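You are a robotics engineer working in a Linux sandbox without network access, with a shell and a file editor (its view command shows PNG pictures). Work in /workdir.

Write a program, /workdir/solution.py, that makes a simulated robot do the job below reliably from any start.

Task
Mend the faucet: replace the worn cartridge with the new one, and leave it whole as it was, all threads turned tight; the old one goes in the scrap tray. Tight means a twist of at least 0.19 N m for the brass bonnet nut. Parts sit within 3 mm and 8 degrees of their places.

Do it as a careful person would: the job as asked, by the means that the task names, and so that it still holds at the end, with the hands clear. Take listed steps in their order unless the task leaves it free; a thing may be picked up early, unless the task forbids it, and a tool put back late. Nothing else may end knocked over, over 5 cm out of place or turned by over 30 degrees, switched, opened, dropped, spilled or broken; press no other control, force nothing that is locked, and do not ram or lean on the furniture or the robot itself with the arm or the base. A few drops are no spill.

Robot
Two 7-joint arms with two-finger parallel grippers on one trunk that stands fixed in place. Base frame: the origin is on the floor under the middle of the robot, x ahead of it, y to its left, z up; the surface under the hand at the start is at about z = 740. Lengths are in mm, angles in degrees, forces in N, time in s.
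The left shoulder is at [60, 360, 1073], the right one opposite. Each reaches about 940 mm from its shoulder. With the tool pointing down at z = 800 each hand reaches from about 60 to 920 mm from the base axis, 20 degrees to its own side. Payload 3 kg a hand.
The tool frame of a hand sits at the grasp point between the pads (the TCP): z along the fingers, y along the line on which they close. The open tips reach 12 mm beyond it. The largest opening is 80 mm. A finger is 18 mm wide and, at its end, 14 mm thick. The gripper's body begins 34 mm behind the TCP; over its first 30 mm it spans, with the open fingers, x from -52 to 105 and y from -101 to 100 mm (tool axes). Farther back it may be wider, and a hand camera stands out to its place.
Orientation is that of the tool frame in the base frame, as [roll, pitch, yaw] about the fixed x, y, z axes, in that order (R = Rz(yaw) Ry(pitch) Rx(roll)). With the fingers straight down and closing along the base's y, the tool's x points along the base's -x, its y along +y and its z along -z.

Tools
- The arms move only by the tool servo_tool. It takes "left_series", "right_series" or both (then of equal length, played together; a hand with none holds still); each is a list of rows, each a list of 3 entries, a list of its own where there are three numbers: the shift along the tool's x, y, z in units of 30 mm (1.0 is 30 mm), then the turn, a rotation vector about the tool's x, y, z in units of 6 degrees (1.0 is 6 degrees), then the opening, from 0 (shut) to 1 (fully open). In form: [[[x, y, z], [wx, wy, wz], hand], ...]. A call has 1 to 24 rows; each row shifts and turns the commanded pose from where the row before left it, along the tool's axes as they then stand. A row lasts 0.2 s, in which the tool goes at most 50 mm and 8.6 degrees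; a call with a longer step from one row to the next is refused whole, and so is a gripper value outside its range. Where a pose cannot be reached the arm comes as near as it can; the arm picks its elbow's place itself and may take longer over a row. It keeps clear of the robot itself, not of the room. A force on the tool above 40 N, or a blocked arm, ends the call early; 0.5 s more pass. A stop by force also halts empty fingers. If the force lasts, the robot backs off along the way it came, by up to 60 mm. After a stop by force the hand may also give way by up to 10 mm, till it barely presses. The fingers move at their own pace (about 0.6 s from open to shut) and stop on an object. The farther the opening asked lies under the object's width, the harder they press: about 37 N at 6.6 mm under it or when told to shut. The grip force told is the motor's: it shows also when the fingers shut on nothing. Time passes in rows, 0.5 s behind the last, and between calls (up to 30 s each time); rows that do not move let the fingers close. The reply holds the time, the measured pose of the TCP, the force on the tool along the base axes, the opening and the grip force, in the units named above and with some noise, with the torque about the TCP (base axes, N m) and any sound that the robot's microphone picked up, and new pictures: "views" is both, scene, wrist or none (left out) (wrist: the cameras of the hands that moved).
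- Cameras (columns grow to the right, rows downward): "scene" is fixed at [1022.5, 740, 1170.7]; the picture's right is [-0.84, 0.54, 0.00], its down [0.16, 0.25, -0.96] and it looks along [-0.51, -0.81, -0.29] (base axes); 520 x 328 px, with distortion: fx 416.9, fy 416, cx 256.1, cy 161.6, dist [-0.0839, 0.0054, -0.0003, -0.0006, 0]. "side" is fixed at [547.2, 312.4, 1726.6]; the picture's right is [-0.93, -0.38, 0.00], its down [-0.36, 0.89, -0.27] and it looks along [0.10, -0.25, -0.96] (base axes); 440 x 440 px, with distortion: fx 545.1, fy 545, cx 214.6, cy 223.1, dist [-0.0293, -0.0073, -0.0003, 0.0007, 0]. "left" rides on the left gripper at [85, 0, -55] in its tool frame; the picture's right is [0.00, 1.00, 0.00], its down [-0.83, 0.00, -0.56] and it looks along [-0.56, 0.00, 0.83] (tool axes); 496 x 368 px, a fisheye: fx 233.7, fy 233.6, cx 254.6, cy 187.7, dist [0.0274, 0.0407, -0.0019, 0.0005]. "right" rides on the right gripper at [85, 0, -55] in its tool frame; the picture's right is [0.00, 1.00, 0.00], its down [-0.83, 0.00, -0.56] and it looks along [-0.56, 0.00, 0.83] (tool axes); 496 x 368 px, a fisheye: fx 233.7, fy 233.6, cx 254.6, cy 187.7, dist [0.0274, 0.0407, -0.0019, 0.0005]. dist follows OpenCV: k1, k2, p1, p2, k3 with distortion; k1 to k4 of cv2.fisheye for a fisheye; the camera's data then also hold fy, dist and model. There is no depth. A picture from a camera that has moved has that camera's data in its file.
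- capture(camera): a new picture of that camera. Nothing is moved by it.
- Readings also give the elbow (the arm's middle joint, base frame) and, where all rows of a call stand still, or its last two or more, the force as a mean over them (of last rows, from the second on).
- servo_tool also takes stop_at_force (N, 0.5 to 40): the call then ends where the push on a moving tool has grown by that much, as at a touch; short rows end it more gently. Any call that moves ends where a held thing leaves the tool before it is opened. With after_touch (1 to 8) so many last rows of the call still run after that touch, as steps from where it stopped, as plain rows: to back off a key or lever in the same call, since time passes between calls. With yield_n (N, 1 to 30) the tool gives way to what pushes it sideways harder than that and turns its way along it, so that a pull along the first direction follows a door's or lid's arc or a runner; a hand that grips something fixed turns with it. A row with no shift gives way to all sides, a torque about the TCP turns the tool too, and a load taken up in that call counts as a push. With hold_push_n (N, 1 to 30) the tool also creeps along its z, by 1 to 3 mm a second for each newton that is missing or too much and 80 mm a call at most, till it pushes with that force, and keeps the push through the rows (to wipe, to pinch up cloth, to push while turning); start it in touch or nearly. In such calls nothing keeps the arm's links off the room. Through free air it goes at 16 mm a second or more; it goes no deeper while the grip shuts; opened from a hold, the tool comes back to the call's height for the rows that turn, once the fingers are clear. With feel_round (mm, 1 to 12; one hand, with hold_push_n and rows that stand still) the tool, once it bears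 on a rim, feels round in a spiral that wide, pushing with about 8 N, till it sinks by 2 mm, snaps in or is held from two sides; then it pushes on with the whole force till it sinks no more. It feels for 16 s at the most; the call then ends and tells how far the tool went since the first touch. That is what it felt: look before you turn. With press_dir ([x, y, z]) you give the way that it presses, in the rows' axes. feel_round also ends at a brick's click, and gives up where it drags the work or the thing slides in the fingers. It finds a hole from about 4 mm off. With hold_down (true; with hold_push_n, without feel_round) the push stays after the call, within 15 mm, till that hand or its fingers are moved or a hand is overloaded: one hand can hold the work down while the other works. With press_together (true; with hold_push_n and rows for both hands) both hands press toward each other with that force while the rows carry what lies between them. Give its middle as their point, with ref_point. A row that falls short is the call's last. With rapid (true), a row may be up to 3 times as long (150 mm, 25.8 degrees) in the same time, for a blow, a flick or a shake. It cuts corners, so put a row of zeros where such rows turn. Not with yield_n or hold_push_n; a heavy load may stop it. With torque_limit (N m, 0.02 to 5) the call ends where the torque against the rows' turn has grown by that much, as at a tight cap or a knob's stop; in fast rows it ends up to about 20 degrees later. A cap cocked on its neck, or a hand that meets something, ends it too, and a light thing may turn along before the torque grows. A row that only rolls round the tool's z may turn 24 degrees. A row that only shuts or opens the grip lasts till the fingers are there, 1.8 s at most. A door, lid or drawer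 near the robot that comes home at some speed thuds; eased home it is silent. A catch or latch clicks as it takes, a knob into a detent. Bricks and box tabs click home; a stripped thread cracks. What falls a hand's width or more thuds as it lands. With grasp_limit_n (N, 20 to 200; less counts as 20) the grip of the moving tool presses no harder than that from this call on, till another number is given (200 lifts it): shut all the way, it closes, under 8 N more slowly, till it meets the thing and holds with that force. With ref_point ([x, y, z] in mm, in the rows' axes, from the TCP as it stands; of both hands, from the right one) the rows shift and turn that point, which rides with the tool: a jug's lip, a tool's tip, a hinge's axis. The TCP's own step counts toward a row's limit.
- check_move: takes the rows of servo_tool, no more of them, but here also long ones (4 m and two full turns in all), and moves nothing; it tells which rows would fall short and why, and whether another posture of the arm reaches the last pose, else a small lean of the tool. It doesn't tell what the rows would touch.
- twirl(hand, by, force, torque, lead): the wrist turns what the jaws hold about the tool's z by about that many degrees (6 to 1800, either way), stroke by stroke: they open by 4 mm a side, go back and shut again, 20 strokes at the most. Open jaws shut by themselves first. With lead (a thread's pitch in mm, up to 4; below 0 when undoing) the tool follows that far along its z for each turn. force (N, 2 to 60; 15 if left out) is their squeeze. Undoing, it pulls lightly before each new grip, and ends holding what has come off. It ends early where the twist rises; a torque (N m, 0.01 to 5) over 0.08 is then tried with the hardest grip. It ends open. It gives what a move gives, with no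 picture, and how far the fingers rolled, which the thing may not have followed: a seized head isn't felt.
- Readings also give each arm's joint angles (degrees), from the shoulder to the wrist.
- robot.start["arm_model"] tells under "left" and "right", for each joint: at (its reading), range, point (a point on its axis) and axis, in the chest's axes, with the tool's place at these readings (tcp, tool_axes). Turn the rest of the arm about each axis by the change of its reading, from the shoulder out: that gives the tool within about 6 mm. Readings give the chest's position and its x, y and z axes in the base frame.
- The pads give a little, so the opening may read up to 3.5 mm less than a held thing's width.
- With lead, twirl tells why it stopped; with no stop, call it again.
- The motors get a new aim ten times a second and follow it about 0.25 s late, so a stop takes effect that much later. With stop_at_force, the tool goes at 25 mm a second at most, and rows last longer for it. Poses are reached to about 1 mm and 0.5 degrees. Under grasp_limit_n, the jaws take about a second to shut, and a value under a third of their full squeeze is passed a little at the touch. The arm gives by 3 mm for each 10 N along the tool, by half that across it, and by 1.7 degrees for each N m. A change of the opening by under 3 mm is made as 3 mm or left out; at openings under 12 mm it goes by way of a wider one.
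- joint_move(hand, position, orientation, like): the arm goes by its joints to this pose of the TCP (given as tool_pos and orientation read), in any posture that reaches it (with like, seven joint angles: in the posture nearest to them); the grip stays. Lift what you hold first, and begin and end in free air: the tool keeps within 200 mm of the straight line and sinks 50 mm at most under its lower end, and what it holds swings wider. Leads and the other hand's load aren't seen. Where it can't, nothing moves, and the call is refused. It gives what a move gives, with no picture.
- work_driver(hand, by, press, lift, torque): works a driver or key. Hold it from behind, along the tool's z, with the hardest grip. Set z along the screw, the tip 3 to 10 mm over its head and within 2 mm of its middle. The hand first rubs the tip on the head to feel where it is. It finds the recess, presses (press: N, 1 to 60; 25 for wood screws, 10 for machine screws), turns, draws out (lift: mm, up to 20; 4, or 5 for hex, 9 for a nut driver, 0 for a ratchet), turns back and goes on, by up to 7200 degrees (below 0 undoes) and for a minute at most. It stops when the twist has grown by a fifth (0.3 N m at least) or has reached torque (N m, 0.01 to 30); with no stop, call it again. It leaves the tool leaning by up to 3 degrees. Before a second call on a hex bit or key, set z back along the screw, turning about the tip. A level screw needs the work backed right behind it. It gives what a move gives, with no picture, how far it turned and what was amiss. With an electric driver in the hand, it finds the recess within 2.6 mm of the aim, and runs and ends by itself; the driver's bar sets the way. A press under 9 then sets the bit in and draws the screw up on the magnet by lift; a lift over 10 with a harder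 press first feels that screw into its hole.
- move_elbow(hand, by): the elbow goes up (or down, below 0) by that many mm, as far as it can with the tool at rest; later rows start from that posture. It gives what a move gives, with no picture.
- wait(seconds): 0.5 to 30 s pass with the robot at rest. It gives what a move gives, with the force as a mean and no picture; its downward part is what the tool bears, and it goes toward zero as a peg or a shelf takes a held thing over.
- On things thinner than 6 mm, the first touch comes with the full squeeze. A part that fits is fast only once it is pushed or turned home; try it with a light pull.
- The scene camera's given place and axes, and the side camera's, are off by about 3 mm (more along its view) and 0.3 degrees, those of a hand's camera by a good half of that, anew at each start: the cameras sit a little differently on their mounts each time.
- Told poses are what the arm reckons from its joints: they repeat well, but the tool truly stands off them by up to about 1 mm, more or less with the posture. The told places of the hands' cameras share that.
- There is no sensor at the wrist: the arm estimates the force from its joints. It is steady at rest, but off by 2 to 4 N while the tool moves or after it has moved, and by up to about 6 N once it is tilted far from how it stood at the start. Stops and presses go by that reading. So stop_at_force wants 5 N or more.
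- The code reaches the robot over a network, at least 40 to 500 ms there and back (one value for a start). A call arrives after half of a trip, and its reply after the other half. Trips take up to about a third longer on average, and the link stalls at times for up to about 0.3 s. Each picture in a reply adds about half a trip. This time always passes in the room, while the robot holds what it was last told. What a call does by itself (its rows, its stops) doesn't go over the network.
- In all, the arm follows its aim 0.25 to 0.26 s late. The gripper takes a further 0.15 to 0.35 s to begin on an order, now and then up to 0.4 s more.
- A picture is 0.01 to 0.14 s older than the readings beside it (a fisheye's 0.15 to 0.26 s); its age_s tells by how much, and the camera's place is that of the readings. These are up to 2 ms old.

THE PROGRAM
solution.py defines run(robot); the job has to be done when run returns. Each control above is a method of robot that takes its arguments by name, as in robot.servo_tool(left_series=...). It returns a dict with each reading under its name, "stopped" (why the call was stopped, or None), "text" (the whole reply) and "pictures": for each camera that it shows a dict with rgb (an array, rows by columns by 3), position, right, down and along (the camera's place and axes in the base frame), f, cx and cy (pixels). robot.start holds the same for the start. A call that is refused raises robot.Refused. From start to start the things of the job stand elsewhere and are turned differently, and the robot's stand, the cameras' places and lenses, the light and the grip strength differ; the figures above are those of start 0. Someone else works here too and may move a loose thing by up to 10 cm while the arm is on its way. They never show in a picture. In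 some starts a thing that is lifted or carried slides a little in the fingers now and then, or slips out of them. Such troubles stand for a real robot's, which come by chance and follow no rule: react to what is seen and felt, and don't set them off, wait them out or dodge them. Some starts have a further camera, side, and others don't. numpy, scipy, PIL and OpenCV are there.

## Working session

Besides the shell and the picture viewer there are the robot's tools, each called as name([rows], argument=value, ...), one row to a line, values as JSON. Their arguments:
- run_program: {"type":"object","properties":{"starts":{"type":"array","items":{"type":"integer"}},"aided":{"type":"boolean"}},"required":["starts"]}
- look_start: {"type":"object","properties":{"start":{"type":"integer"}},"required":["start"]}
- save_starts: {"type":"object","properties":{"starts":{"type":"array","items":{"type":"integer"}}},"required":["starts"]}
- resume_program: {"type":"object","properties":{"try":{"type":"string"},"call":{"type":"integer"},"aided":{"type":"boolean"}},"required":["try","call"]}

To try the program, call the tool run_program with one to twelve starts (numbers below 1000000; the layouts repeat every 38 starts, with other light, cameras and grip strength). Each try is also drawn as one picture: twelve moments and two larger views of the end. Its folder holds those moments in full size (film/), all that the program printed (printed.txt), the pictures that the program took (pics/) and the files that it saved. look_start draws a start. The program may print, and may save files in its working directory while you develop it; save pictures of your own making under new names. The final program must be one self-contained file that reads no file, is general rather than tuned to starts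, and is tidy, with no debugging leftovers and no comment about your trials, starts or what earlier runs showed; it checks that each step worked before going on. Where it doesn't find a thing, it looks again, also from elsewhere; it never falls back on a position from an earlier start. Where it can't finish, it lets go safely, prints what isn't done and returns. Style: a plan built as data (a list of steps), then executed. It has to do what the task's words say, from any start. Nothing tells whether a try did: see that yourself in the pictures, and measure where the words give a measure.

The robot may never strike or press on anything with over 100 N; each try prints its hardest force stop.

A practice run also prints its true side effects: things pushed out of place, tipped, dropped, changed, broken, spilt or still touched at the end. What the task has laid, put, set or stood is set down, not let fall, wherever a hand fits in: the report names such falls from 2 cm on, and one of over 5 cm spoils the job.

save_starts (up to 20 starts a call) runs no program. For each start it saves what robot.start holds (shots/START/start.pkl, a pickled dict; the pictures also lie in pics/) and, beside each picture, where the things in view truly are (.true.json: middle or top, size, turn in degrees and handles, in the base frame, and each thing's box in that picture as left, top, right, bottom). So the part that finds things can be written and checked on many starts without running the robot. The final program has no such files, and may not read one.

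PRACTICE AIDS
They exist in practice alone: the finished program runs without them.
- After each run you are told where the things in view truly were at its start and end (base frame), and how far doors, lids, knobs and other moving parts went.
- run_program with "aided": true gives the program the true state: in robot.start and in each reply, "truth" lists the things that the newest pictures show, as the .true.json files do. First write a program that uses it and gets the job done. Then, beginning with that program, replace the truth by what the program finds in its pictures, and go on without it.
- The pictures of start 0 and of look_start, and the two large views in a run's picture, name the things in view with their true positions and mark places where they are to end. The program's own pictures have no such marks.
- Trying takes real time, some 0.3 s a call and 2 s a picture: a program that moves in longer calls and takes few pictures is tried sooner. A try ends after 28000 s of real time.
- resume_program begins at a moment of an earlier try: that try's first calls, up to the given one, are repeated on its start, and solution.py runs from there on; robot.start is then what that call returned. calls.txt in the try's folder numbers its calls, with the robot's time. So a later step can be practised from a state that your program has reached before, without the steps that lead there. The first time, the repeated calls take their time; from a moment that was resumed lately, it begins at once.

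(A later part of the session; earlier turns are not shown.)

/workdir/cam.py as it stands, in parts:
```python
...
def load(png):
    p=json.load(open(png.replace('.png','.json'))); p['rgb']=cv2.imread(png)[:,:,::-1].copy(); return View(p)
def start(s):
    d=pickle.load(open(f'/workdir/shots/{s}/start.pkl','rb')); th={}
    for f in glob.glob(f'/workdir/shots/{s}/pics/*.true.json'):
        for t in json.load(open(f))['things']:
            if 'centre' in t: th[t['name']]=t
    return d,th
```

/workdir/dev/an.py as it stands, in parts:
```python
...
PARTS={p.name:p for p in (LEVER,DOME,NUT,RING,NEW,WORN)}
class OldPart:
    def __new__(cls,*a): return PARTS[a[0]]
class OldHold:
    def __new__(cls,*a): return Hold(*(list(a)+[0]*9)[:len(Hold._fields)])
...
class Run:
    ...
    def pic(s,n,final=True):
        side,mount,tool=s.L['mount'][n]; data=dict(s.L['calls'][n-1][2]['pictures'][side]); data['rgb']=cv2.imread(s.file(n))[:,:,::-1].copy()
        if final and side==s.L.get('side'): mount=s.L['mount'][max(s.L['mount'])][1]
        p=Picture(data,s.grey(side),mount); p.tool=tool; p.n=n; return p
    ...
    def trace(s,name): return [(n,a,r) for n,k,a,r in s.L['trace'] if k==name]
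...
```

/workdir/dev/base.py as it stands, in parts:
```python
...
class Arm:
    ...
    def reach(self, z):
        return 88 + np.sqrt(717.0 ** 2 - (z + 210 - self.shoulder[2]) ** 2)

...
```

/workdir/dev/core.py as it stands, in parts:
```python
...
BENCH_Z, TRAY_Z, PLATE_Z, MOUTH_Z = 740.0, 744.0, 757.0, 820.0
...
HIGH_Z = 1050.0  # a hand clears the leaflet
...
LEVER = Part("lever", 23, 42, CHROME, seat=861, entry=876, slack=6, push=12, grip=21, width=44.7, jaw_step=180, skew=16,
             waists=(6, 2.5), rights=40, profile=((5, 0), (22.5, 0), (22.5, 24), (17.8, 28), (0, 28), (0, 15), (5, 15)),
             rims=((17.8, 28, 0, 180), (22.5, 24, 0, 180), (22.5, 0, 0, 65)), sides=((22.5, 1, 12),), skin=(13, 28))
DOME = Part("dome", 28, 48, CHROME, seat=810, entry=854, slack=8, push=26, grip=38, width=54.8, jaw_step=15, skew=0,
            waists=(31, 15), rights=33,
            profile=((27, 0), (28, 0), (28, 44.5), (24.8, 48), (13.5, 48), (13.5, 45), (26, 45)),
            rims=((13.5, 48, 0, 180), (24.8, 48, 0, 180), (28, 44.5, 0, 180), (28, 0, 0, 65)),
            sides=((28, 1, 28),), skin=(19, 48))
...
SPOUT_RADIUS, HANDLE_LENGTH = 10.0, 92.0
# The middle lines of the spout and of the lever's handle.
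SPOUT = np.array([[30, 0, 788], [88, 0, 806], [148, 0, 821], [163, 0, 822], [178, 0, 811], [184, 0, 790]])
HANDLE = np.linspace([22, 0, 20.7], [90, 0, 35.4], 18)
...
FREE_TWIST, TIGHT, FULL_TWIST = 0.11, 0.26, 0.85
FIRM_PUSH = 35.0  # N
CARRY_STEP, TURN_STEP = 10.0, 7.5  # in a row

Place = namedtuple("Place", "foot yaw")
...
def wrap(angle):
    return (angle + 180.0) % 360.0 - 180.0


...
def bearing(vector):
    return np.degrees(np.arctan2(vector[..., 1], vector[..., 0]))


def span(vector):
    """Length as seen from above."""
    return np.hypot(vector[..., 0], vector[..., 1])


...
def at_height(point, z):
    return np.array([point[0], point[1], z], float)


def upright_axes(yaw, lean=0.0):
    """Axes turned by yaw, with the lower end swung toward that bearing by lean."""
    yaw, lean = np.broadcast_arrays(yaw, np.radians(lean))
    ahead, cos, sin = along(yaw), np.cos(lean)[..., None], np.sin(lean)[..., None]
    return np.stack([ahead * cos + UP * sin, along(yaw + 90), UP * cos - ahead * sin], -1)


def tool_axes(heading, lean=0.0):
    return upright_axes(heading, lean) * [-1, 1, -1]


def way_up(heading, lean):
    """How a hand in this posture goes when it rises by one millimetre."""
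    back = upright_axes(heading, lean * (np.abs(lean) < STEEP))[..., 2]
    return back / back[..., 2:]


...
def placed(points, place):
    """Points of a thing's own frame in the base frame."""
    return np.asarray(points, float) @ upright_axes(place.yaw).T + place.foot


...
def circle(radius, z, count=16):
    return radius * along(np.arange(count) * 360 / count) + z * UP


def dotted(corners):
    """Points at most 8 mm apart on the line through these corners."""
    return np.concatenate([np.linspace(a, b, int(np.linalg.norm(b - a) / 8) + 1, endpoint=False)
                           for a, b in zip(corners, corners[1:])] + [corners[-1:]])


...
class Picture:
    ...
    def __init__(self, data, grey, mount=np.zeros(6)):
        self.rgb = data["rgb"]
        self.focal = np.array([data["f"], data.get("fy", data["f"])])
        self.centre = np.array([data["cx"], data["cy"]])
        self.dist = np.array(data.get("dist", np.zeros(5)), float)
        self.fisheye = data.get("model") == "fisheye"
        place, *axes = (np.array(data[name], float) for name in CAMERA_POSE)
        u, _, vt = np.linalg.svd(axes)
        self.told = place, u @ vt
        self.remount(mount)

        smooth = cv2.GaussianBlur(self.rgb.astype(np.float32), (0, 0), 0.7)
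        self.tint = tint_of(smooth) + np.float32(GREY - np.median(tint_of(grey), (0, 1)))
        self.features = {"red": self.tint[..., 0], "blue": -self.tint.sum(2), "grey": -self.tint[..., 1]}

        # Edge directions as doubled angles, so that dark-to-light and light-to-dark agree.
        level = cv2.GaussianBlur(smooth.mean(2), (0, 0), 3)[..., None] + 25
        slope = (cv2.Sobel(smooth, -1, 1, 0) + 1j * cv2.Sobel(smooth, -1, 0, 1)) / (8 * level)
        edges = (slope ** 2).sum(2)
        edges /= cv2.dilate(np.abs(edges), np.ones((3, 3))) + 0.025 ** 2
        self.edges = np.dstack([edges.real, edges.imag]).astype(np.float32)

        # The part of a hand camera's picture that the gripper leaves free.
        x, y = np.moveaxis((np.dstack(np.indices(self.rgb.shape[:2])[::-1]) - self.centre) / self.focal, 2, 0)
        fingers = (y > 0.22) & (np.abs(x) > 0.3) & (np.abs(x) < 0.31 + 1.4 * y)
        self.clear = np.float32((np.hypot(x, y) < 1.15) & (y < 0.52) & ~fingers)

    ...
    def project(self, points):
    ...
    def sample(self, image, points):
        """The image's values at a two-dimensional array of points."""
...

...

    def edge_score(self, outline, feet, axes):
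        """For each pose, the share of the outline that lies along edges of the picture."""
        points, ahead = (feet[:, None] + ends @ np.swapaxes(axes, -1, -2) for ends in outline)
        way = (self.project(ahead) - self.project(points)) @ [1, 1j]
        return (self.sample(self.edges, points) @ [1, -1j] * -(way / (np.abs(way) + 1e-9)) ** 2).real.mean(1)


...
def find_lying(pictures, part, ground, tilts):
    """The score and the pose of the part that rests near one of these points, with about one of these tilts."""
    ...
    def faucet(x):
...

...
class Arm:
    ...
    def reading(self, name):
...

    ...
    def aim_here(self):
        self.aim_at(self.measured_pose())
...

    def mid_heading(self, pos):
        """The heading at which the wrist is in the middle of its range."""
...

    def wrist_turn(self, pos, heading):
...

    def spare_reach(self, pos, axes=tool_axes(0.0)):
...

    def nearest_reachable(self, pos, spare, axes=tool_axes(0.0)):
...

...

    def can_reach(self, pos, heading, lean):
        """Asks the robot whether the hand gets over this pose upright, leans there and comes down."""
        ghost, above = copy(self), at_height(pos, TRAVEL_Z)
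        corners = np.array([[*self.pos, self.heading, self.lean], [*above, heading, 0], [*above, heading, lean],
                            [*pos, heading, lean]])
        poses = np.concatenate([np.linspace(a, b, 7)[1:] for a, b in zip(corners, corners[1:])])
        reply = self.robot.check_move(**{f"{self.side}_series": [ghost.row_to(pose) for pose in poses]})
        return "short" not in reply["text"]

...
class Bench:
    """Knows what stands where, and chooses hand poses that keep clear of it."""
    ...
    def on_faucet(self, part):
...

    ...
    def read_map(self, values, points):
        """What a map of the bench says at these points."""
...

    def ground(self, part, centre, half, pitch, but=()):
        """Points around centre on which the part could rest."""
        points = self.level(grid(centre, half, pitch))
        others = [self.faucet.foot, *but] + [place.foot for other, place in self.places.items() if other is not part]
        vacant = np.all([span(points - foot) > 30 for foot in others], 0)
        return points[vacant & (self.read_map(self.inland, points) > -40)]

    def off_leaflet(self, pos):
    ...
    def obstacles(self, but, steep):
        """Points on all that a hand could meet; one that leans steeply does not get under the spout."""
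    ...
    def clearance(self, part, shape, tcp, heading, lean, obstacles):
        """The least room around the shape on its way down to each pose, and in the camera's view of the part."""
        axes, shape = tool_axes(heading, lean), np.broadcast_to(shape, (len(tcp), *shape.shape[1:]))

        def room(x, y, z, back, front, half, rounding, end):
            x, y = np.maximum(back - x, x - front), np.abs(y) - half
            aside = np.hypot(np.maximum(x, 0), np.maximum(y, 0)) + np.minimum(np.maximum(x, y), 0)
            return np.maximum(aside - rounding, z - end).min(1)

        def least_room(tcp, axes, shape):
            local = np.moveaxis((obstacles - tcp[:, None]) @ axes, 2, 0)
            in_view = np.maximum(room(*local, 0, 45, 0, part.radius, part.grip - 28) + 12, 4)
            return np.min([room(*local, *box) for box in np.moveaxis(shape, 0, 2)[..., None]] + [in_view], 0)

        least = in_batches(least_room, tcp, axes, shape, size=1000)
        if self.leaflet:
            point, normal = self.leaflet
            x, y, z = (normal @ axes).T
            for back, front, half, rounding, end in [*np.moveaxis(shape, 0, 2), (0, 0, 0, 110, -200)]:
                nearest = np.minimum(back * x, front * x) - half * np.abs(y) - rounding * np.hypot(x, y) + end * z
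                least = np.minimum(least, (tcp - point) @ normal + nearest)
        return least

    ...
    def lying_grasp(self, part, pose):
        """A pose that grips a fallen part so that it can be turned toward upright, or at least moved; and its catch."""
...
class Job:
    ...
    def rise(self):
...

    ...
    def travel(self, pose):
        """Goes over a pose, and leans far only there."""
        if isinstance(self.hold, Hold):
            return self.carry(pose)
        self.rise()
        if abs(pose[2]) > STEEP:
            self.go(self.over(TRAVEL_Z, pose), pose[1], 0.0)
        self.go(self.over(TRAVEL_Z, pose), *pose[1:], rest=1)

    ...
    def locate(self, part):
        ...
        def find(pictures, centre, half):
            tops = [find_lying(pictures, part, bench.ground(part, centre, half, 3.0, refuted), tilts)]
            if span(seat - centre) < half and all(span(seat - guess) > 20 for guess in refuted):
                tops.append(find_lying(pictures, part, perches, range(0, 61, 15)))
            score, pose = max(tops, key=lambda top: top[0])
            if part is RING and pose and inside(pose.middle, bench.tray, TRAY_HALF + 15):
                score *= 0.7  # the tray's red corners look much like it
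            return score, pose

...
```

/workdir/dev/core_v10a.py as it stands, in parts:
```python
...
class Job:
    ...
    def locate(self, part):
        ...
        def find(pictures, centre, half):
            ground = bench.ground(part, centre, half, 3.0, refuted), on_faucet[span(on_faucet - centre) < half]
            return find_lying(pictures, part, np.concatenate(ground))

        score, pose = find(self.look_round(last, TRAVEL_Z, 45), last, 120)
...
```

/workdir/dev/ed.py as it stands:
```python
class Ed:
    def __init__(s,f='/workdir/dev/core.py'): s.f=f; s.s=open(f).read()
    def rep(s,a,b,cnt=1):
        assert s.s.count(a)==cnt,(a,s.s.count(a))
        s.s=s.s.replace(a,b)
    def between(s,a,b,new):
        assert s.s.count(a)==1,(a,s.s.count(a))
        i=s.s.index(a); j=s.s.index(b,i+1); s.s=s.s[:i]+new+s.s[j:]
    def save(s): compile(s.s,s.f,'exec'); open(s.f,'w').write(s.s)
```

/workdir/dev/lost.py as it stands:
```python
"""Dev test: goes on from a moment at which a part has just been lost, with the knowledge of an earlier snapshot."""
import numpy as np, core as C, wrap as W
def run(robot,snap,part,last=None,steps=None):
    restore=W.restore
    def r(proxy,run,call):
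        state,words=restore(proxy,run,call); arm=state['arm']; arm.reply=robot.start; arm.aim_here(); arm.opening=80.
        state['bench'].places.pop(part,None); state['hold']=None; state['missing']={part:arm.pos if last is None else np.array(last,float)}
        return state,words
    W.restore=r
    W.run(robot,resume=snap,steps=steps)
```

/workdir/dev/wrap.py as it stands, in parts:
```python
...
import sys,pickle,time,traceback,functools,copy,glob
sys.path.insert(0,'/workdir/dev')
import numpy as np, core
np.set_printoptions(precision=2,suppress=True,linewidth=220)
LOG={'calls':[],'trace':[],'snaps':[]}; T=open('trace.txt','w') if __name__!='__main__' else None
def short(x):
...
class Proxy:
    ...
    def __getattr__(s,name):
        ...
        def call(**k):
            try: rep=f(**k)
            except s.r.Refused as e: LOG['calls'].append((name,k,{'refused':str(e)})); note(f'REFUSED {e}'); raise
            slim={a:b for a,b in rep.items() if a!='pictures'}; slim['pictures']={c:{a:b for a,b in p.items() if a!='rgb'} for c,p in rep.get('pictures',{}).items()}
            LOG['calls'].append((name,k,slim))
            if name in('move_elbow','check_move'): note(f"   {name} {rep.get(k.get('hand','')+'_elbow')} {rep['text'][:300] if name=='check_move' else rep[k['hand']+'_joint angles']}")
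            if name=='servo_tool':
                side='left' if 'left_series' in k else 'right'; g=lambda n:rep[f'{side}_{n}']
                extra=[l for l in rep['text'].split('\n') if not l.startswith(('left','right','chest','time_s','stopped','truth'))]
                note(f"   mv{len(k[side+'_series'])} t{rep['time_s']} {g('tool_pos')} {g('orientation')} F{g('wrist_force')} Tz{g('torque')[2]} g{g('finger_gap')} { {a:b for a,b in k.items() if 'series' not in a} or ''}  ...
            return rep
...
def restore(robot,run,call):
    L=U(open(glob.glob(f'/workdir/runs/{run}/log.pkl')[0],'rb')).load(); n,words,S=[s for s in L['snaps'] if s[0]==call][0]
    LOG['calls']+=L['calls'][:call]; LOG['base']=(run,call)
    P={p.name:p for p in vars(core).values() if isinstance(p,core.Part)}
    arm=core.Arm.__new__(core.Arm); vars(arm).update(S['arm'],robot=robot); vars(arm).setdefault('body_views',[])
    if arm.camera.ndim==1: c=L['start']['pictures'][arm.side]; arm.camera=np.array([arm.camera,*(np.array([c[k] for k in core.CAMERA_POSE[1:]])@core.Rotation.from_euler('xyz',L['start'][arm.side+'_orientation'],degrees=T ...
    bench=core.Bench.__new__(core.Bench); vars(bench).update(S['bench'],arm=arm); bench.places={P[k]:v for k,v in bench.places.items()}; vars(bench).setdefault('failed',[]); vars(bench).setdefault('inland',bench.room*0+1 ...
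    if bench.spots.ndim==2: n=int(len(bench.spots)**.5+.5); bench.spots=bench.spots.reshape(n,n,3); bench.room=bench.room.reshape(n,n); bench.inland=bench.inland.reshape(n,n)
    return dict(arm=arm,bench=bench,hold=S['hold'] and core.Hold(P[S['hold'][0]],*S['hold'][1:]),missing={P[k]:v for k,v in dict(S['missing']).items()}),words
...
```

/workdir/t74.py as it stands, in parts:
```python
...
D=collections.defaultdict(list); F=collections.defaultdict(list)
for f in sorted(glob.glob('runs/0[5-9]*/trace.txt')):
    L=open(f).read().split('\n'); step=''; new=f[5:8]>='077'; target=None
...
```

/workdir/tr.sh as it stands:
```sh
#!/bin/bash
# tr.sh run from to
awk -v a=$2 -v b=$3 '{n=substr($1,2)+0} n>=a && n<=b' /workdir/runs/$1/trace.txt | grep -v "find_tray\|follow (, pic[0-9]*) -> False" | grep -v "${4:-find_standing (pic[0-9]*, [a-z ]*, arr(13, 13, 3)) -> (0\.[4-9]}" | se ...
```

View /workdir/runs/081_start32/film.png

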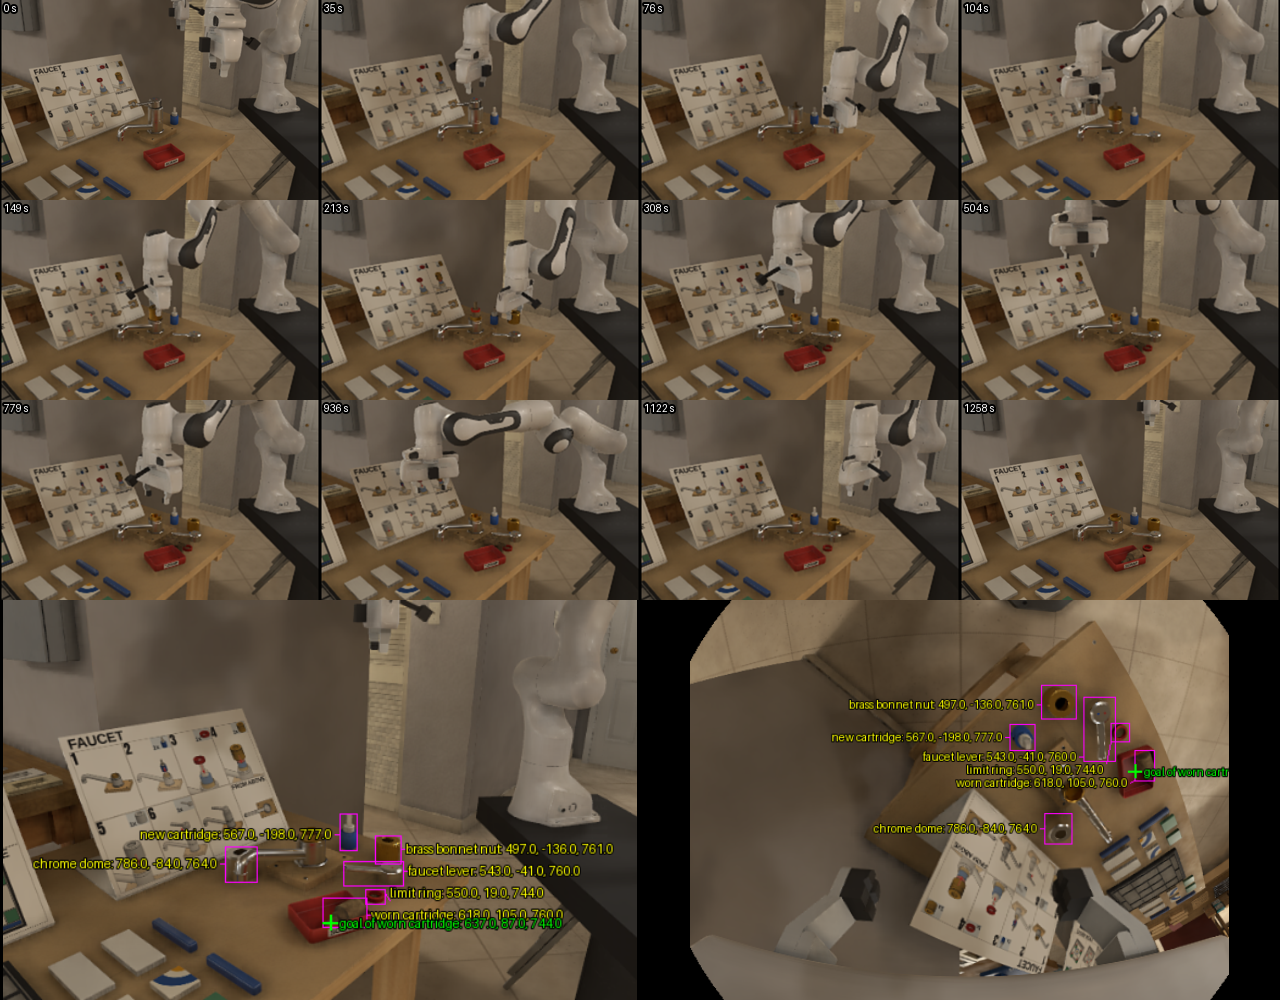

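```bash
cd /workdir && cat > e1.py <<'E'
import sys; sys.path.insert(0,'dev')
from ed import Ed
e=Ed()
e.rep('''        self.edges = np.dstack([edges.real, edges.imag]).astype(np.float32)
''','''        self.edges = np.dstack([edges.real, edges.imag, np.zeros(edges.shape)]).astype(np.float32)  # and what is hidden
''')
e.rep('''    def edge_score(self, outline, feet, axes):
        """For each pose, the share of the outline that lies along edges of the picture."""
        points, ahead = (feet[:, None] + ends @ np.swapaxes(axes, -1, -2) for ends in outline)
        way = (self.project(ahead) - self.project(points)) @ [1, 1j]
        return (self.sample(self.edges, points) @ [1, -1j] * -(way / (np.abs(way) + 1e-9)) ** 2).real.mean(1)
''','''    def without(self, balls):
        """The picture with the edges left out that these balls (x, y, z, radius) cover."""
        other = copy(self)
        other.edges = self.edges.copy()
        sizes = balls[:, 3] * self.focal[0] / np.linalg.norm(balls[:, :3] - self.place, axis=1)
        for pixel, size in zip(self.project(balls[:, :3]), sizes):
            cv2.circle(other.edges, np.int32(pixel.round()), round(size + 1.5), (0, 0, 1), -1)
        return other

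    def edge_score(self, outline, feet, axes):
        """For each pose, the share of the outline that lies along edges of the picture."""
        points, ahead = (feet[:, None] + ends @ np.swapaxes(axes, -1, -2) for ends in outline)
        way, edges = (self.project(ahead) - self.project(points)) @ [1, 1j], self.sample(self.edges, points)
        match = (edges @ [1, -1j, 0] * -(way / (np.abs(way) + 1e-9)) ** 2).real
        return match.mean(1) / (1 - HIDE * edges[..., 2].mean(1))
''')
e.rep('''FIRM_PUSH = 35.0  # N
''','''FIRM_PUSH = 35.0  # N
HIDE = 0.7
''')
e.save()
E
cp dev/core.py dev/core_v14.py; python3 e1.py
cat > t81.py <<'E'
import sys,re,time,pickle; sys.path.insert(0,'/workdir/dev')
from an import *
import wrap as W
from multiprocessing import Pool
cv2.setNumThreads(1)
def cases():
    out=[]
    for d in sorted(glob.glob('/workdir/runs/0[78]*_start*')):
        if not os.path.exists(d+'/trace.txt') or not os.path.exists(d+'/log.pkl'): continue
        last=None
        for l in open(d+'/trace.txt'):
            m=re.match(r'\[(\d+)\] TRUTH ([a-z ]+) \[(.*)\] tilt (\S+)',l)
            if m:
                c=np.array(eval(m[3]))
                out.append((d,int(m[1]),m[2],c,m[4]))
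    return out
if __name__=='__main__':
    cs=cases(); print(len(cs))
    from collections import Counter
    print(Counter(os.path.basename(c[0])[:3] for c in cs))
    keep=[]; cache={}
    for d,n,name,c,tilt in cs:
        if d not in cache:
            try: cache={d:Run(d)}
            except Exception as e: cache={d:None}
        R=cache[d]
        if R is None or 'bench' not in R.L or c[2]<700: continue
        ns=[k for k in sorted(R.L['mount']) if k<=n][-4:]
        tcps=np.array([R.L['mount'][k][2][0] for k in ns])
        if tcps[:,2].min()>1000 or span(tcps.mean(0)-c)>100: continue
        f=R.L['bench']['faucet']; u,v,_=(c-f.foot)@upright_axes(f.yaw)
        near=np.hypot(u-np.clip(u,0,184),v)
        if any(k[0]==d and k[2]==name and span(k[3]-c)<6 for k in keep[-6:]) and sum(k[0]==d and k[2]==name and span(k[3]-c)<6 for k in keep)>=2: continue
        keep.append((d,n,name,c,tilt,ns,near))
    print(len(keep),sum(k[6]<70 for k in keep)); pickle.dump(keep,open('view/cases.pkl','wb'))
    print(Counter(k[2] for k in keep if k[6]<70))
E
python3 t81.py
```

```text
474
Counter({'073': 209, '074': 136, '080': 67, '079': 62})
115 27
Counter({'dome': 8, 'ring': 7, 'nut': 7, 'worn cartridge': 2, 'new cartridge': 2, 'lever': 1})
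```

```bash
cd /workdir && cat > t82.py <<'E'
import sys,re,time,pickle; sys.path.insert(0,'/workdir/dev')
from an import *
from multiprocessing import Pool
cv2.setNumThreads(1)
def bench_of(R,n,part):
    S=[s for s in R.L['snaps'] if s[0]<=n][-1][2]
    b=Bench.__new__(Bench); vars(b).update(S['bench']); b.places={PARTS[k]:v for k,v in b.places.items() if PARTS[k] is not part}
    return b
def balls(b):
    spout=placed(dotted(SPOUT),b.faucet); out=[np.column_stack([spout,np.full(len(spout),SPOUT_RADIUS+1)])]
    top=max([MOUTH_Z]+[p.foot[2]+min(k.height,48) for k,p in b.places.items() if b.on_faucet(k)])
    z=np.linspace(PLATE_Z+20,top-12,5); out.append(np.array([[*b.faucet.foot[:2],h,28] for h in z]))
    return np.concatenate(out)
def one(case):
    d,n,name,c,tilt,ns,near=case; R=Run(d); part=PARTS[name]; b=bench_of(R,n,part); pics=[R.pic(k) for k in ns]
    tilts=[0,18,90,162,180]+[109]*(part.width<part.radius); centre=np.mean([p.tool[0] for p in pics],0); out=[]
    masked=[p.without(balls(b)) for p in pics]
    for ps,h in ((pics,0),(masked,0.7)):
        core.HIDE=h
        s,p=find_lying(ps,part,b.ground(part,c,45 if part is LEVER else 15,3.0),tilts)
        f,q=find_lying(ps,part,b.ground(part,centre,100,3.0,[c,c+[15,0,0],c-[15,0,0],c+[0,15,0],c-[0,15,0]]),tilts)
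        out.append(f"{s:.2f}({span(p.middle-c) if p else -1:2.0f}) {f:.2f}({span(q.middle-c) if q else -1:3.0f})")
    return f"{os.path.basename(d)} {n} {name[:6]:6} z{c[2]:.0f} t{tilt} near{near:.0f} | "+' | '.join(out)
if __name__=='__main__':
    keep=[k for k in pickle.load(open('view/cases.pkl','rb')) if k[6]<70]
    with Pool(2) as p:
        for l in p.imap(one,keep): print(l,flush=True)
E
OMP_NUM_THREADS=1 OPENBLAS_NUM_THREADS=1 timeout 570 python3 t82.py
```

```text
073_start1 63 dome   z835 t0 near0 | 0.00(-1) 0.16( 65) | 0.00(-1) 0.16( 69)
073_start1 168 worn c z781 t0 near54 | 0.45( 1) 0.17( 80) | 0.45( 1) 0.15(114)
073_start18 82 dome   z866 t47 near24 | 0.11(21) 0.16( 81) | 0.13(20) 0.14( 92)
073_start18 106 dome   z866 t47 near24 | 0.16(22) 0.20(128) | 0.13(20) 0.17( 86)
073_start20 132 ring   z851 t21 near2 | 0.00(-1) 0.27(127) | 0.00(-1) 0.27(127)
073_start20 177 worn c z849 t25 near10 | 0.07(21) 0.12(114) | 0.10(19) 0.15(126)
073_start20 412 new ca z777 t0 near41 | 0.48( 3) 0.00( -1) | 0.49( 3) 0.00( -1)
073_start22 114 nut    z837 t0 near1 | 0.00(-1) 0.00( 52) | 0.00(-1) 0.00( 81)
073_start24 63 dome   z835 t0 near1 | 0.00(-1) 0.16(106) | 0.00(-1) 0.17( 87)
073_start24 133 nut    z854 t31 near9 | 0.00(21) 0.00( 43) | 0.00(21) 0.00( 43)
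073_start24 141 nut    z854 t31 near9 | 0.00(20) 0.00( 52) | 0.00(21) 0.00( 93)
073_start24 297 nut    z837 t0 near1 | 0.00(-1) 0.00( 88) | 0.00(-1) 0.00( 88)
073_start9 145 dome   z835 t0 near0 | 0.00(-1) 0.14( 79) | 0.00(-1) 0.12( 59)
074_start21 114 nut    z837 t0 near1 | 0.00(-1) 0.00( 42) | 0.00(-1) 0.00( 42)
074_start25 63 dome   z835 t0 near1 | 0.00(-1) 0.17(120) | 0.00(-1) 0.17( 81)
074_start25 131 nut    z834 t9 near2 | 0.00(-1) 0.00( 58) | 0.00(-1) 0.00( 72)
074_start28 115 nut    z854 t33 near10 | 0.00(22) 0.00( 71) | 0.05(21) 0.00( 88)
074_start30 44 lever  z879 t4 near0 | 0.11(16) 0.15( 47) | 0.12(36) 0.14( 47)
074_start30 159 ring   z762 t0 near41 | 0.67( 1) 0.28( 66) | 0.66( 1) 0.28( 66)
074_start30 248 ring   z762 t0 near37 | 0.64( 1) 0.25(118) | 0.64( 1) 0.25( 99)
074_start30 264 ring   z762 t0 near35 | 0.63( 1) 0.28( 55) | 0.64( 1) 0.24(114)
074_start30 280 ring   z754 t38 near51 | 0.36( 1) 0.23( 62) | 0.56( 1) 0.21( 54)
074_start30 288 ring   z754 t38 near51 | 0.56( 1) 0.28( 95) | 0.56( 1) 0.28( 95)
079_start31 245 new ca z777 t0 near62 | 0.52( 2) 0.00( -1) | 0.52( 2) 0.00( -1)
079_start7 260 ring   z744 t0 near62 | 0.68( 1) 0.00(113) | 0.68( 1) 0.00(114)
080_start35 62 dome   z768 t90 near16 | 0.21( 5) 0.21( 84) | 0.34( 1) 0.19(100)
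080_start35 70 dome   z768 t90 near16 | 0.24( 7) 0.17( 48) | 0.34( 1) 0.16( 50)
```

```bash
cd /workdir && cp dev/core_v14.py dev/core.py && cat > e1.py <<'E'
import sys; sys.path.insert(0,'dev')
from ed import Ed
e=Ed()
e.rep('''        # Edge directions as doubled angles, so that dark-to-light and light-to-dark agree.
''','''        # Edge directions as doubled angles, so that dark-to-light and light-to-dark agree, and where they are hidden.
''')
e.rep('''        self.edges = np.dstack([edges.real, edges.imag]).astype(np.float32)
''','''        self.edges = np.dstack([edges.real, edges.imag, np.zeros(edges.shape)]).astype(np.float32)
''')
e.rep('''    def edge_score(self, outline, feet, axes):
        """For each pose, the share of the outline that lies along edges of the picture."""
        points, ahead = (feet[:, None] + ends @ np.swapaxes(axes, -1, -2) for ends in outline)
        way = (self.project(ahead) - self.project(points)) @ [1, 1j]
        return (self.sample(self.edges, points) @ [1, -1j] * -(way / (np.abs(way) + 1e-9)) ** 2).real.mean(1)
''','''    def behind(self, faucet):
        """The picture with what the faucet covers marked as hidden."""
        other = copy(self)
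        other.edges = self.edges.copy()
        for line, radius in ((SPOUT, SPOUT_RADIUS + 1), (TRUNK, DOME.radius)):
            for point in placed(dotted(line), faucet):
                size = radius * self.focal[0] / np.linalg.norm(point - self.place) + 1.5
                cv2.circle(other.edges, np.int32(self.project(point).round()), round(size), (0, 0, 1), -1)
        return other

    def edge_score(self, outline, feet, axes):
        """For each pose, the share of the outline that lies along edges of the picture; hidden pieces count less."""
        points, ahead = (feet[:, None] + ends @ np.swapaxes(axes, -1, -2) for ends in outline)
        way, edges = (self.project(ahead) - self.project(points)) @ [1, 1j], self.sample(self.edges, points)
        match = (edges @ [1, -1j, 0] * -(way / (np.abs(way) + 1e-9)) ** 2).real
        return match.mean(1) / (1 - 0.7 * edges[..., 2].mean(1))
''')
e.rep('''# The middle lines of the spout and of the lever's handle.
''','''# The middle lines of the faucet's trunk, of its spout and of the lever's handle.
TRUNK = np.array([[0, 0, 777], [0, 0, 825]])
''')
e.rep('''            tops = [find_lying(pictures, part, bench.ground(part, centre, half, 3.0, refuted), tilts)]
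''','''            ground = bench.ground(part, centre, half, 3.0, refuted)
            tops = [find_lying([picture.behind(bench.faucet) for picture in pictures], part, ground, tilts)]
''')
e.rep('''        """Points around centre on which the part could rest."""
''','''        """Points around centre on which the part could rest within reach."""
''')
e.rep('''        return points[vacant & (self.read_map(self.inland, points) > -40)]
''','''        if self.leaflet:
            point, normal = self.leaflet
            vacant &= (points - point) @ normal > -20
        return points[vacant & (self.read_map(self.inland, points) > -40) & (self.arm.spare_reach(points) > -130)]
''')
e.rep('''    def can_reach(self, pos, heading, lean):
''','''    def unwind(self):
        """Goes up into the arm's plain posture, if much turning has wound up the shoulder."""
        if abs(self.reading("joint angles")[2]) > 75:
            pos = self.nearest_reachable(at_height(self.pos, HIGH_Z + 50), 30)
            plain = [-self.sign * float(bearing(pos - self.shoulder)), 30, 0, 95, 0, 55, -45]
            orientation = [180, 0, float(wrap(self.mid_heading(pos) + 180))]
            self.reply = self.robot.joint_move(hand=self.side, position=pos.tolist(), orientation=orientation, like=plain)
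            self.aim_here()

    def can_reach(self, pos, heading, lean):
''')
e.rep('''        self.rise()
        middle = self.arm.mid_heading(centre)
''','''        self.rise()
        self.arm.unwind()
        middle = self.arm.mid_heading(centre)
''')
e.save()
E
python3 e1.py; awk 'length>120{print FILENAME": "FNR}' dev/core.py; python3 - <<'E'
import sys; sys.path.insert(0,'/workdir/dev')
from core import *
print(np.round(Rotation.from_matrix(tool_axes(30.)).as_euler('xyz',degrees=True)), np.allclose(Rotation.from_euler('xyz',[180,0,wrap(30+180)],degrees=True).as_matrix(),tool_axes(30.)))
E
grep -n "REFUSED\|stopped" runs/07[789]*/trace.txt runs/080*/trace.txt | cut -c1-220 | head -20
```

```text
dev/core.py: 785
[ 180.    0. -150.] True
runs/077_start152/trace.txt:62:[40]    mv8 t71.7 [500.5, -144.0, 760.4] [-179.8, 3.9, -44.8] F[0.5, -0.7, -0.5] Tz-0.05 g44.6 {'stop_at_force': 7} STOP stopped in row 7 (right hand): force 
runs/077_start152/trace.txt:89:[56]    mv8 t100.1 [559.3, -191.5, 777.9] [179.9, -0.1, 134.8] F[-1.6, 0.4, -0.1] Tz-0.05 g55.7 {'stop_at_force': 7} STOP stopped in row 6 (right hand): force 
runs/077_start152/trace.txt:160:[107]    mv8 t193.3 [379.5, -59.7, 771.1] [-180.0, 0.0, -161.7] F[-0.7, -1.2, 0.5] Tz-0.06 g49.4 {'stop_at_force': 7} STOP stopped in row 6 (right hand): force []
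runs/077_start152/trace.txt:191:[123]    mv8 t222.5 [499.5, 109.2, 754.6] [179.7, 0.0, 164.5] F[-1.0, 0.6, -1.4] Tz-0.08 g32.6 {'stop_at_force': 7} STOP stopped in row 7 (right hand): force 
runs/077_start152/trace.txt:218:[139]    mv8 t248.6 [603.0, 104.5, 808.1] [-179.9, -0.1, -99.9] F[-0.2, -0.9, -1.6] Tz-0.13 g9.1 {'stop_at_force': 7} STOP stopped in row 7 (right hand): force 
runs/077_start152/trace.txt:297:[160]    mv24 t281.9 [505.0, -34.7, 839.1] [-179.9, 0.2, -60.5] F[-2.0, 0.2, -1.0] Tz-0.14 g0.0  STOP stopped in row 14 (right hand): the held thing left the tool; the commanded pose is no
runs/077_start152/trace.txt:298:[160] PRINT While trying to push in the new cartridge: the arm was stopped (stopped in row 14 (right hand): the held thing left the tool; the commanded pose is now the measured one).
runs/077_start152/trace.txt:338:[190]    mv8 t351.1 [482.9, 21.3, 759.7] [-180.0, 3.9, -139.7] F[-0.8, -1.3, 0.0] Tz0.01 g33.6 {'stop_at_force': 7} STOP stopped in row 8 (right hand): force 
runs/077_start152/trace.txt:376:[219]    mv8 t415.6 [494.2, 40.8, 785.9] [180.0, 39.8, 139.9] F[0.3, -1.0, -0.7] Tz-0.02 g33.4 {'stop_at_force': 7} STOP stopped in row 8 (right hand): force 
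runs/077_start152/trace.txt:466:[256]    mv11 t480.2 [618.3, -60.2, 870.8] [-179.9, 0.3, -135.3] F[-0.6, -0.7, 0.6] Tz-0.25 g9.1 {'stop_at_force': 7} STOP stopped in row 9 (right hand): force 
runs/077_start152/trace.txt:467:[257]    mv20 t484.2 [619.0, -59.9, 865.7] [-179.9, 0.7, -135.3] F[0.9, -0.6, -0.4] Tz-0.15 g9.1 {'stop_at_force': 26} STOP stopped in row 17 (right hand): force 
runs/077_start152/trace.txt:510:[277]    mv8 t518.0 [619.7, -59.6, 854.2] [-179.9, -0.8, -105.1] F[0.7, -1.2, 0.0] Tz-0.03 g32.6 {'stop_at_force': 7} STOP stopped in row 8 (right hand): force 
runs/077_start152/trace.txt:548:[297]    mv15 t552.7 [618.9, -59.7, 848.5] [-179.9, -0.4, -150.0] F[-0.5, -0.4, 0.1] Tz-0.06 g49.4 {'stop_at_force': 7} STOP stopped in row 13 (right hand): force []
runs/077_start152/trace.txt:597:[335]    mv24 t653.4 [618.9, -60.1, 843.2] [-180.0, 0.1, -53.5] F[0.8, -0.9, 1.8] Tz-0.34 g49.2 {'torque_limit': 0.2} STOP stopped in row 14 (right hand): torque []
runs/077_start152/trace.txt:654:[375]    mv22 t710.4 [618.8, -60.1, 849.2] [-180.0, -0.1, -135.2] F[0.0, -1.5, 0.3] Tz-0.08 g55.0 {'stop_at_force': 7} STOP stopped in row 22 (right hand): force 
runs/077_start152/trace.txt:655:[376]    mv18 t713.2 [618.4, -60.3, 847.9] [-179.8, 0.1, -135.3] F[-0.5, -1.7, 0.4] Tz-0.16 g55.0 {'stop_at_force': 26} STOP stopped in row 11 (right hand): force ['heard: snap']
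runs/077_start152/trace.txt:685:[389]    mv24 t732.1 [499.9, -144.6, 803.8] [179.9, 0.0, -45.1] F[-0.9, -0.4, -0.7] Tz-0.24 g2.9  STOP stopped in row 5 (right hand): the held thing left the tool; the commanded pose is no
runs/077_start152/trace.txt:686:[389] PRINT While trying to push the lever back on: the arm was stopped (stopped in row 5 (right hand): the held thing left the tool; the commanded pose is now the measured one).
runs/077_start152/trace.txt:746:[416]    mv24 t787.5 [501.2, -141.5, 835.3] [-180.0, 0.1, -46.9] F[-0.1, -1.8, -1.2] Tz-0.23 g34.6  STOP stopped in row 8 (right hand): the held thing left the tool; the commanded pose is 
runs/077_start152/trace.txt:747:[416] PRINT While trying to push the lever back on: the arm was stopped (stopped in row 8 (right hand): the held thing left the tool; the commanded pose is now the measured one).
```

```bash
cd /workdir && cat > e1.py <<'E'
import sys; sys.path.insert(0,'dev')
from ed import Ed
e=Ed()
e.rep('''            orientation = [180, 0, float(wrap(self.mid_heading(pos) + 180))]
            self.reply = self.robot.joint_move(hand=self.side, position=pos.tolist(), orientation=orientation, like=plain)
''','''            self.reply = self.robot.joint_move(hand=self.side, position=pos.tolist(), like=plain,
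                                               orientation=[180, 0, float(wrap(self.mid_heading(pos) + 180))])
''')
e.save()
E
python3 e1.py; awk 'length>120{print FILENAME": "FNR}' dev/core.py
sed -i "s/state\['missing'\]={part:arm.pos if last is None else np.array(last,float)}/state['missing']={part:C.Place(arm.pos if last is None else np.array(last,float),0.)}/" dev/lost.py
sed -i "s/if name in('move_elbow','check_move'):/if name in('move_elbow','check_move','joint_move'):/" dev/wrap.py
cat > solution.py <<'E'
import sys; sys.path.insert(0,'/workdir/dev')
import wrap as W, lost, core as C
def run(robot):
    if abs(robot.start['right_joint angles'][0])>100: W.run(robot,resume=('080_start32',366))
    else: lost.run(robot,('080_start35',43),C.DOME)
E
```

```text
(no output)
```

resume_program(try="080_start32", call=366)

```text
start 32: the program ran to its end; ended at 1937 s after 350 calls; force stops 0; side effects: none; picture: runs/082_start32/film.png
truly, at the start (base frame, mm): new cartridge middle [567.0, -198.0, 777.0], turned -175.0 degrees; faucet lever middle [679.0, -70.0, 879.0], turned -135.0 degrees; chrome dome middle [654.0, -95.0, 834.0], turned -135.0 degrees; scrap tray top [638.0, 77.0, 744.0], turned -153.0 degrees; scrap tray middle [638.0, 77.0, 752.0], turned -153.0 degrees; blue liner tile middle [781.0, 215.0, 748.0], turned -45.0 degrees
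truly, at the end (base frame, mm): new cartridge middle [656.0, -97.0, 839.0], turned -135.0 degrees; faucet lever middle [680.0, -70.0, 879.0], turned -135.0 degrees; chrome dome middle [654.0, -95.0, 834.0], turned -135.0 degrees; worn cartridge middle [637.0, 88.0, 781.0], turned 80.0 degrees; scrap tray top [637.0, 87.0, 744.0], turned -158.0 degrees; scrap tray middle [637.0, 87.0, 752.0], turned -158.0 degrees; faucet leaflet middle [908.0, -211.0, 873.0], turned -136.0 degrees; blue liner tile middle [876.0, 119.0, 748.0], turned -45.0 degrees
[409] push in the new cartridge: the arm was stopped (stopped in row 7 (right hand): the held thing left the tool).
[565] put the nut back: the arm was stopped (stopped in row 5 (right hand): the held thing left the tool).
[716] The faucet is mended.
```

resume_program(try="080_start35", call=54)

```text
start 35: the program ran to its end; ended at 402 s after 73 calls; force stops 0; side effects: none; picture: runs/083_start35/film.png
truly, at the start (base frame, mm): new cartridge middle [589.0, -109.0, 777.0], turned 14.0 degrees; faucet lever middle [714.0, -106.0, 879.0], turned -135.0 degrees; chrome dome middle [689.0, -131.0, 834.0], turned -135.0 degrees; scrap tray top [702.0, 52.0, 744.0], turned -159.0 degrees; scrap tray middle [702.0, 52.0, 752.0], turned -159.0 degrees
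truly, at the end (base frame, mm): new cartridge middle [589.0, -109.0, 777.0], turned 14.0 degrees; faucet lever middle [759.0, -266.0, 760.0], turned -165.0 degrees; brass bonnet nut middle [689.0, -131.0, 833.0], turned -135.0 degrees; chrome dome middle [772.0, -70.0, 768.0], turned -23.0 degrees; worn cartridge middle [691.0, -132.0, 839.0], turned -135.0 degrees; scrap tray top [702.0, 52.0, 744.0], turned -159.0 degrees; scrap tray middle [702.0, 52.0, 752.0], turned -159.0 degrees; blue liner tile middle [911.0, 84.0, 748.0], turned -45.0 degrees; blue liner tile middle [816.0, 180.0, 748.0], turned -45.0 degrees; faucet leaflet middle [957.0, -273.0, 873.0], turned -125.0 degrees; long white tile middle [965.0, 119.0, 745.0], turned -45.0 degrees; patterned tile middle [891.0, 194.0, 745.0], turned 45.0 degrees; green tile middle [835.0, 250.0, 745.0], turned -135.0 degrees
[59] take off the dome: there is no room for the hand with the dome.
[67] take off the dome: there is no room for the hand with the dome.
[75] take off the dome: there is no room for the hand with the dome.
[83] take off the dome: there is no room for the hand with the dome.
[91] take off the dome: there is no room for the hand with the dome.
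[107] take off the dome: there is no room for the hand with the dome.
[115] take off the dome: there is no room for the hand with the dome.
[116] Not done: take off the dome; unscrew the nut; take off the ring; put the worn cartridge in the tray; push in the new car
```

```bash
cd /workdir && ./tr.sh 083_start35 44 70 | grep -v "   mv" | cut -c1-190; cat > t83.py <<'E'
from t82 import *
R=Run('083_start35'); part=DOME
b=Bench.__new__(Bench); vars(b).update(R.L['bench'])
S=Run('080_start35').L['snaps'][-1][2]; arm=Arm.__new__(Arm); vars(arm).update(S['arm']); b.arm=arm; arm.can_reach=lambda *a:True
pose=[r for n,a,r in R.trace('find_lying') if r[0]>0.3][0][1]; print(pose,b.faucet, (pose.middle-b.faucet.foot)@upright_axes(b.faucet.yaw))
bp=Bench.best_pose
def spy(self,part,shape,tcp,heading,lean,merit,wanted,least=-5):
    arm=self.arm; axes=tool_axes(heading,lean); turn=arm.wrist_turn(tcp,heading)
    above = tcp + way_up(heading, lean) * (TRAVEL_Z - tcp[:, 2:])
    spare = np.minimum(arm.spare_reach(tcp, axes), arm.spare_reach(above, axes))
    ok=np.isfinite(merit); print(ok.sum(),(ok&(spare>0)).sum(),(ok&(spare>0)&(abs(turn)<=WRIST_PLAY)).sum())
    room=np.full(len(tcp),-99.)
    for steep in (False,True):
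        some=ok&((abs(lean)>STEEP)==steep); room[some]=self.clearance(part,shape[some],tcp[some],heading[some],lean[some],self.obstacles(part,steep))
    for i in np.argsort(-room)[:25]: print(tcp[i],heading[i],lean[i],f'room{room[i]:.1f} spare{spare[i]:.0f} turn{turn[i]:.0f} merit{merit[i]:.0f}')
    raise SystemExit
Bench.best_pose=spy
b.lying_grasp(part,pose)
E
python3 t83.py
```

```text
[51] find_lying ((pic45, pic47, pic49, pic51), dome, (0, 18, 90, 162, 180)) -> (0.35, Pose([771.32 -69.7  766.86] tilt90 top>-113 x[-0.07  0.03  1.  ])) 17.7s
[51] find_lying ((pic45, pic47, pic49, pic51), dome, range(0, 61, 15)) -> (0.15, Pose([ 677.2 -105.1  844.7] tilt57 top>110 x[ 0.24 -0.49  0.84])) 4.8s
[59] find_lying ((pic53, pic55, pic57, pic59), dome, (0, 18, 90, 162, 180)) -> (0.35, Pose([771.69 -69.42 766.76] tilt90 top>-113 x[ 0.05 -0.03  1.  ])) 4.5s
[59] > tip (, dome, Pose([771.69 -69.42 766.76] tilt90 top>-113 x[ 0.05 -0.03  1.  ]))
[59] PRINT While trying to take off the dome: there is no room for the hand with the dome.
[59] > stand_up (, dome)
[59] > locate (, dome)
[67] find_lying ((pic61, pic63, pic65, pic67), dome, (0, 18, 90, 162, 180)) -> (0.34, Pose([771.72 -69.42 766.69] tilt90 top>-114 x[-0.   -0.01  1.  ])) 16.3s
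[67] find_lying ((pic61, pic63, pic65, pic67), dome, range(0, 61, 15)) -> (0.15, Pose([ 715.47 -135.32  894.79] tilt46 top>-34 x[-0.61  0.33  0.72])) 4.4s
[67] > tip (, dome, Pose([771.72 -69.42 766.69] tilt90 top>-114 x[-0.   -0.01  1.  ]))
[67] PRINT While trying to take off the dome: there is no room for the hand with the dome.
[67] > stand_up (, dome)
[67] > locate (, dome)
Pose(middle=array([771.32, -69.7 , 766.86]), axes=array([[-0.07, -0.91, -0.4 ],
       [ 0.03,  0.4 , -0.92],
       [ 1.  , -0.07,  0.  ]])) Place(foot=array([ 688.93, -130.38,    0.  ]), yaw=np.float64(45.11593150186951)) [101.13 -15.56 766.86]
7853 4889 3558
[773.79 -80.85 775.28] 318 -40 room1.3 spare-43 turn-108 merit-62
[772.37 -79.58 776.57] 318 -28 room1.3 spare-16 turn-108 merit-60
[772.37 -79.58 776.57] 138 28 room1.3 spare-16 turn72 merit-60
[772.86 -80.02 776.18] 318 -32 room1.2 spare-25 turn-108 merit-61
[772.86 -80.02 776.18] 138 32 room1.2 spare-25 turn72 merit-61
[773.34 -80.45 775.75] 318 -36 room1.1 spare-34 turn-108 merit-61
[773.34 -80.45 775.75] 138 36 room1.1 spare-34 turn72 merit-61
[777.   -74.81 774.77] 318 -44 room0.5 spare-56 turn-109 merit-52
[774.71 -80.61 774.77] 324 -44 room0.5 spare-66 turn-102 merit-54
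[773.76 -79.92 775.75] 144 36 room0.5 spare-46 turn78 merit-54
[774.25 -80.28 775.28] 324 -40 room0.5 spare-56 turn-102 merit-54
[773.76 -79.92 775.75] 324 -36 room0.5 spare-46 turn-102 merit-54
[773.25 -79.55 776.18] 144 32 room0.5 spare-36 turn78 merit-53
[773.25 -79.55 776.18] 324 -32 room0.5 spare-36 turn-102 merit-53
[776.57 -74.43 775.28] 318 -40 room-0.1 spare-47 turn-109 merit-52
[771.59 -78.88 772.52] 138 36 room-0.1 spare-33 turn71 merit-71
[771.59 -78.88 772.52] 318 -36 room-0.1 spare-33 turn-109 merit-71
[771.29 -78.6  772.79] 318 -32 room-0.1 spare-24 turn-109 merit-71
[771.29 -78.6  772.79] 138 32 room-0.1 spare-24 turn71 merit-71
[771.87 -79.13 772.22] 318 -40 room-0.2 spare-42 turn-109 merit-72
[770.97 -78.32 773.04] 138 28 room-0.2 spare-16 turn71 merit-71
[770.97 -78.32 773.04] 318 -28 room-0.2 spare-16 turn-109 merit-71
[778.23 -64.44 776.9 ] 318 -24 room-0.4 spare-55 turn-109 merit-59
[778.23 -64.44 776.9 ] 138 24 room-0.4 spare-55 turn71 merit-59
[777.02 -63.35 773.25] 138 24 room-0.4 spare-55 turn71 merit-70
```

```bash
cd /workdir && cp dev/core.py dev/core_v15.py && cp dev/core.py solution.py && python3 -c "import ast;ast.parse(open('solution.py').read())" && grep -n "open(\|import " solution.py
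```

```text
7:from collections import namedtuple
8:from copy import copy
9:from functools import lru_cache
10:from itertools import combinations, product
12:import cv2
13:import numpy as np
14:from scipy.ndimage import map_coordinates, maximum_filter1d
15:from scipy.optimize import least_squares, minimize
16:from scipy.spatial.transform import Rotation
```

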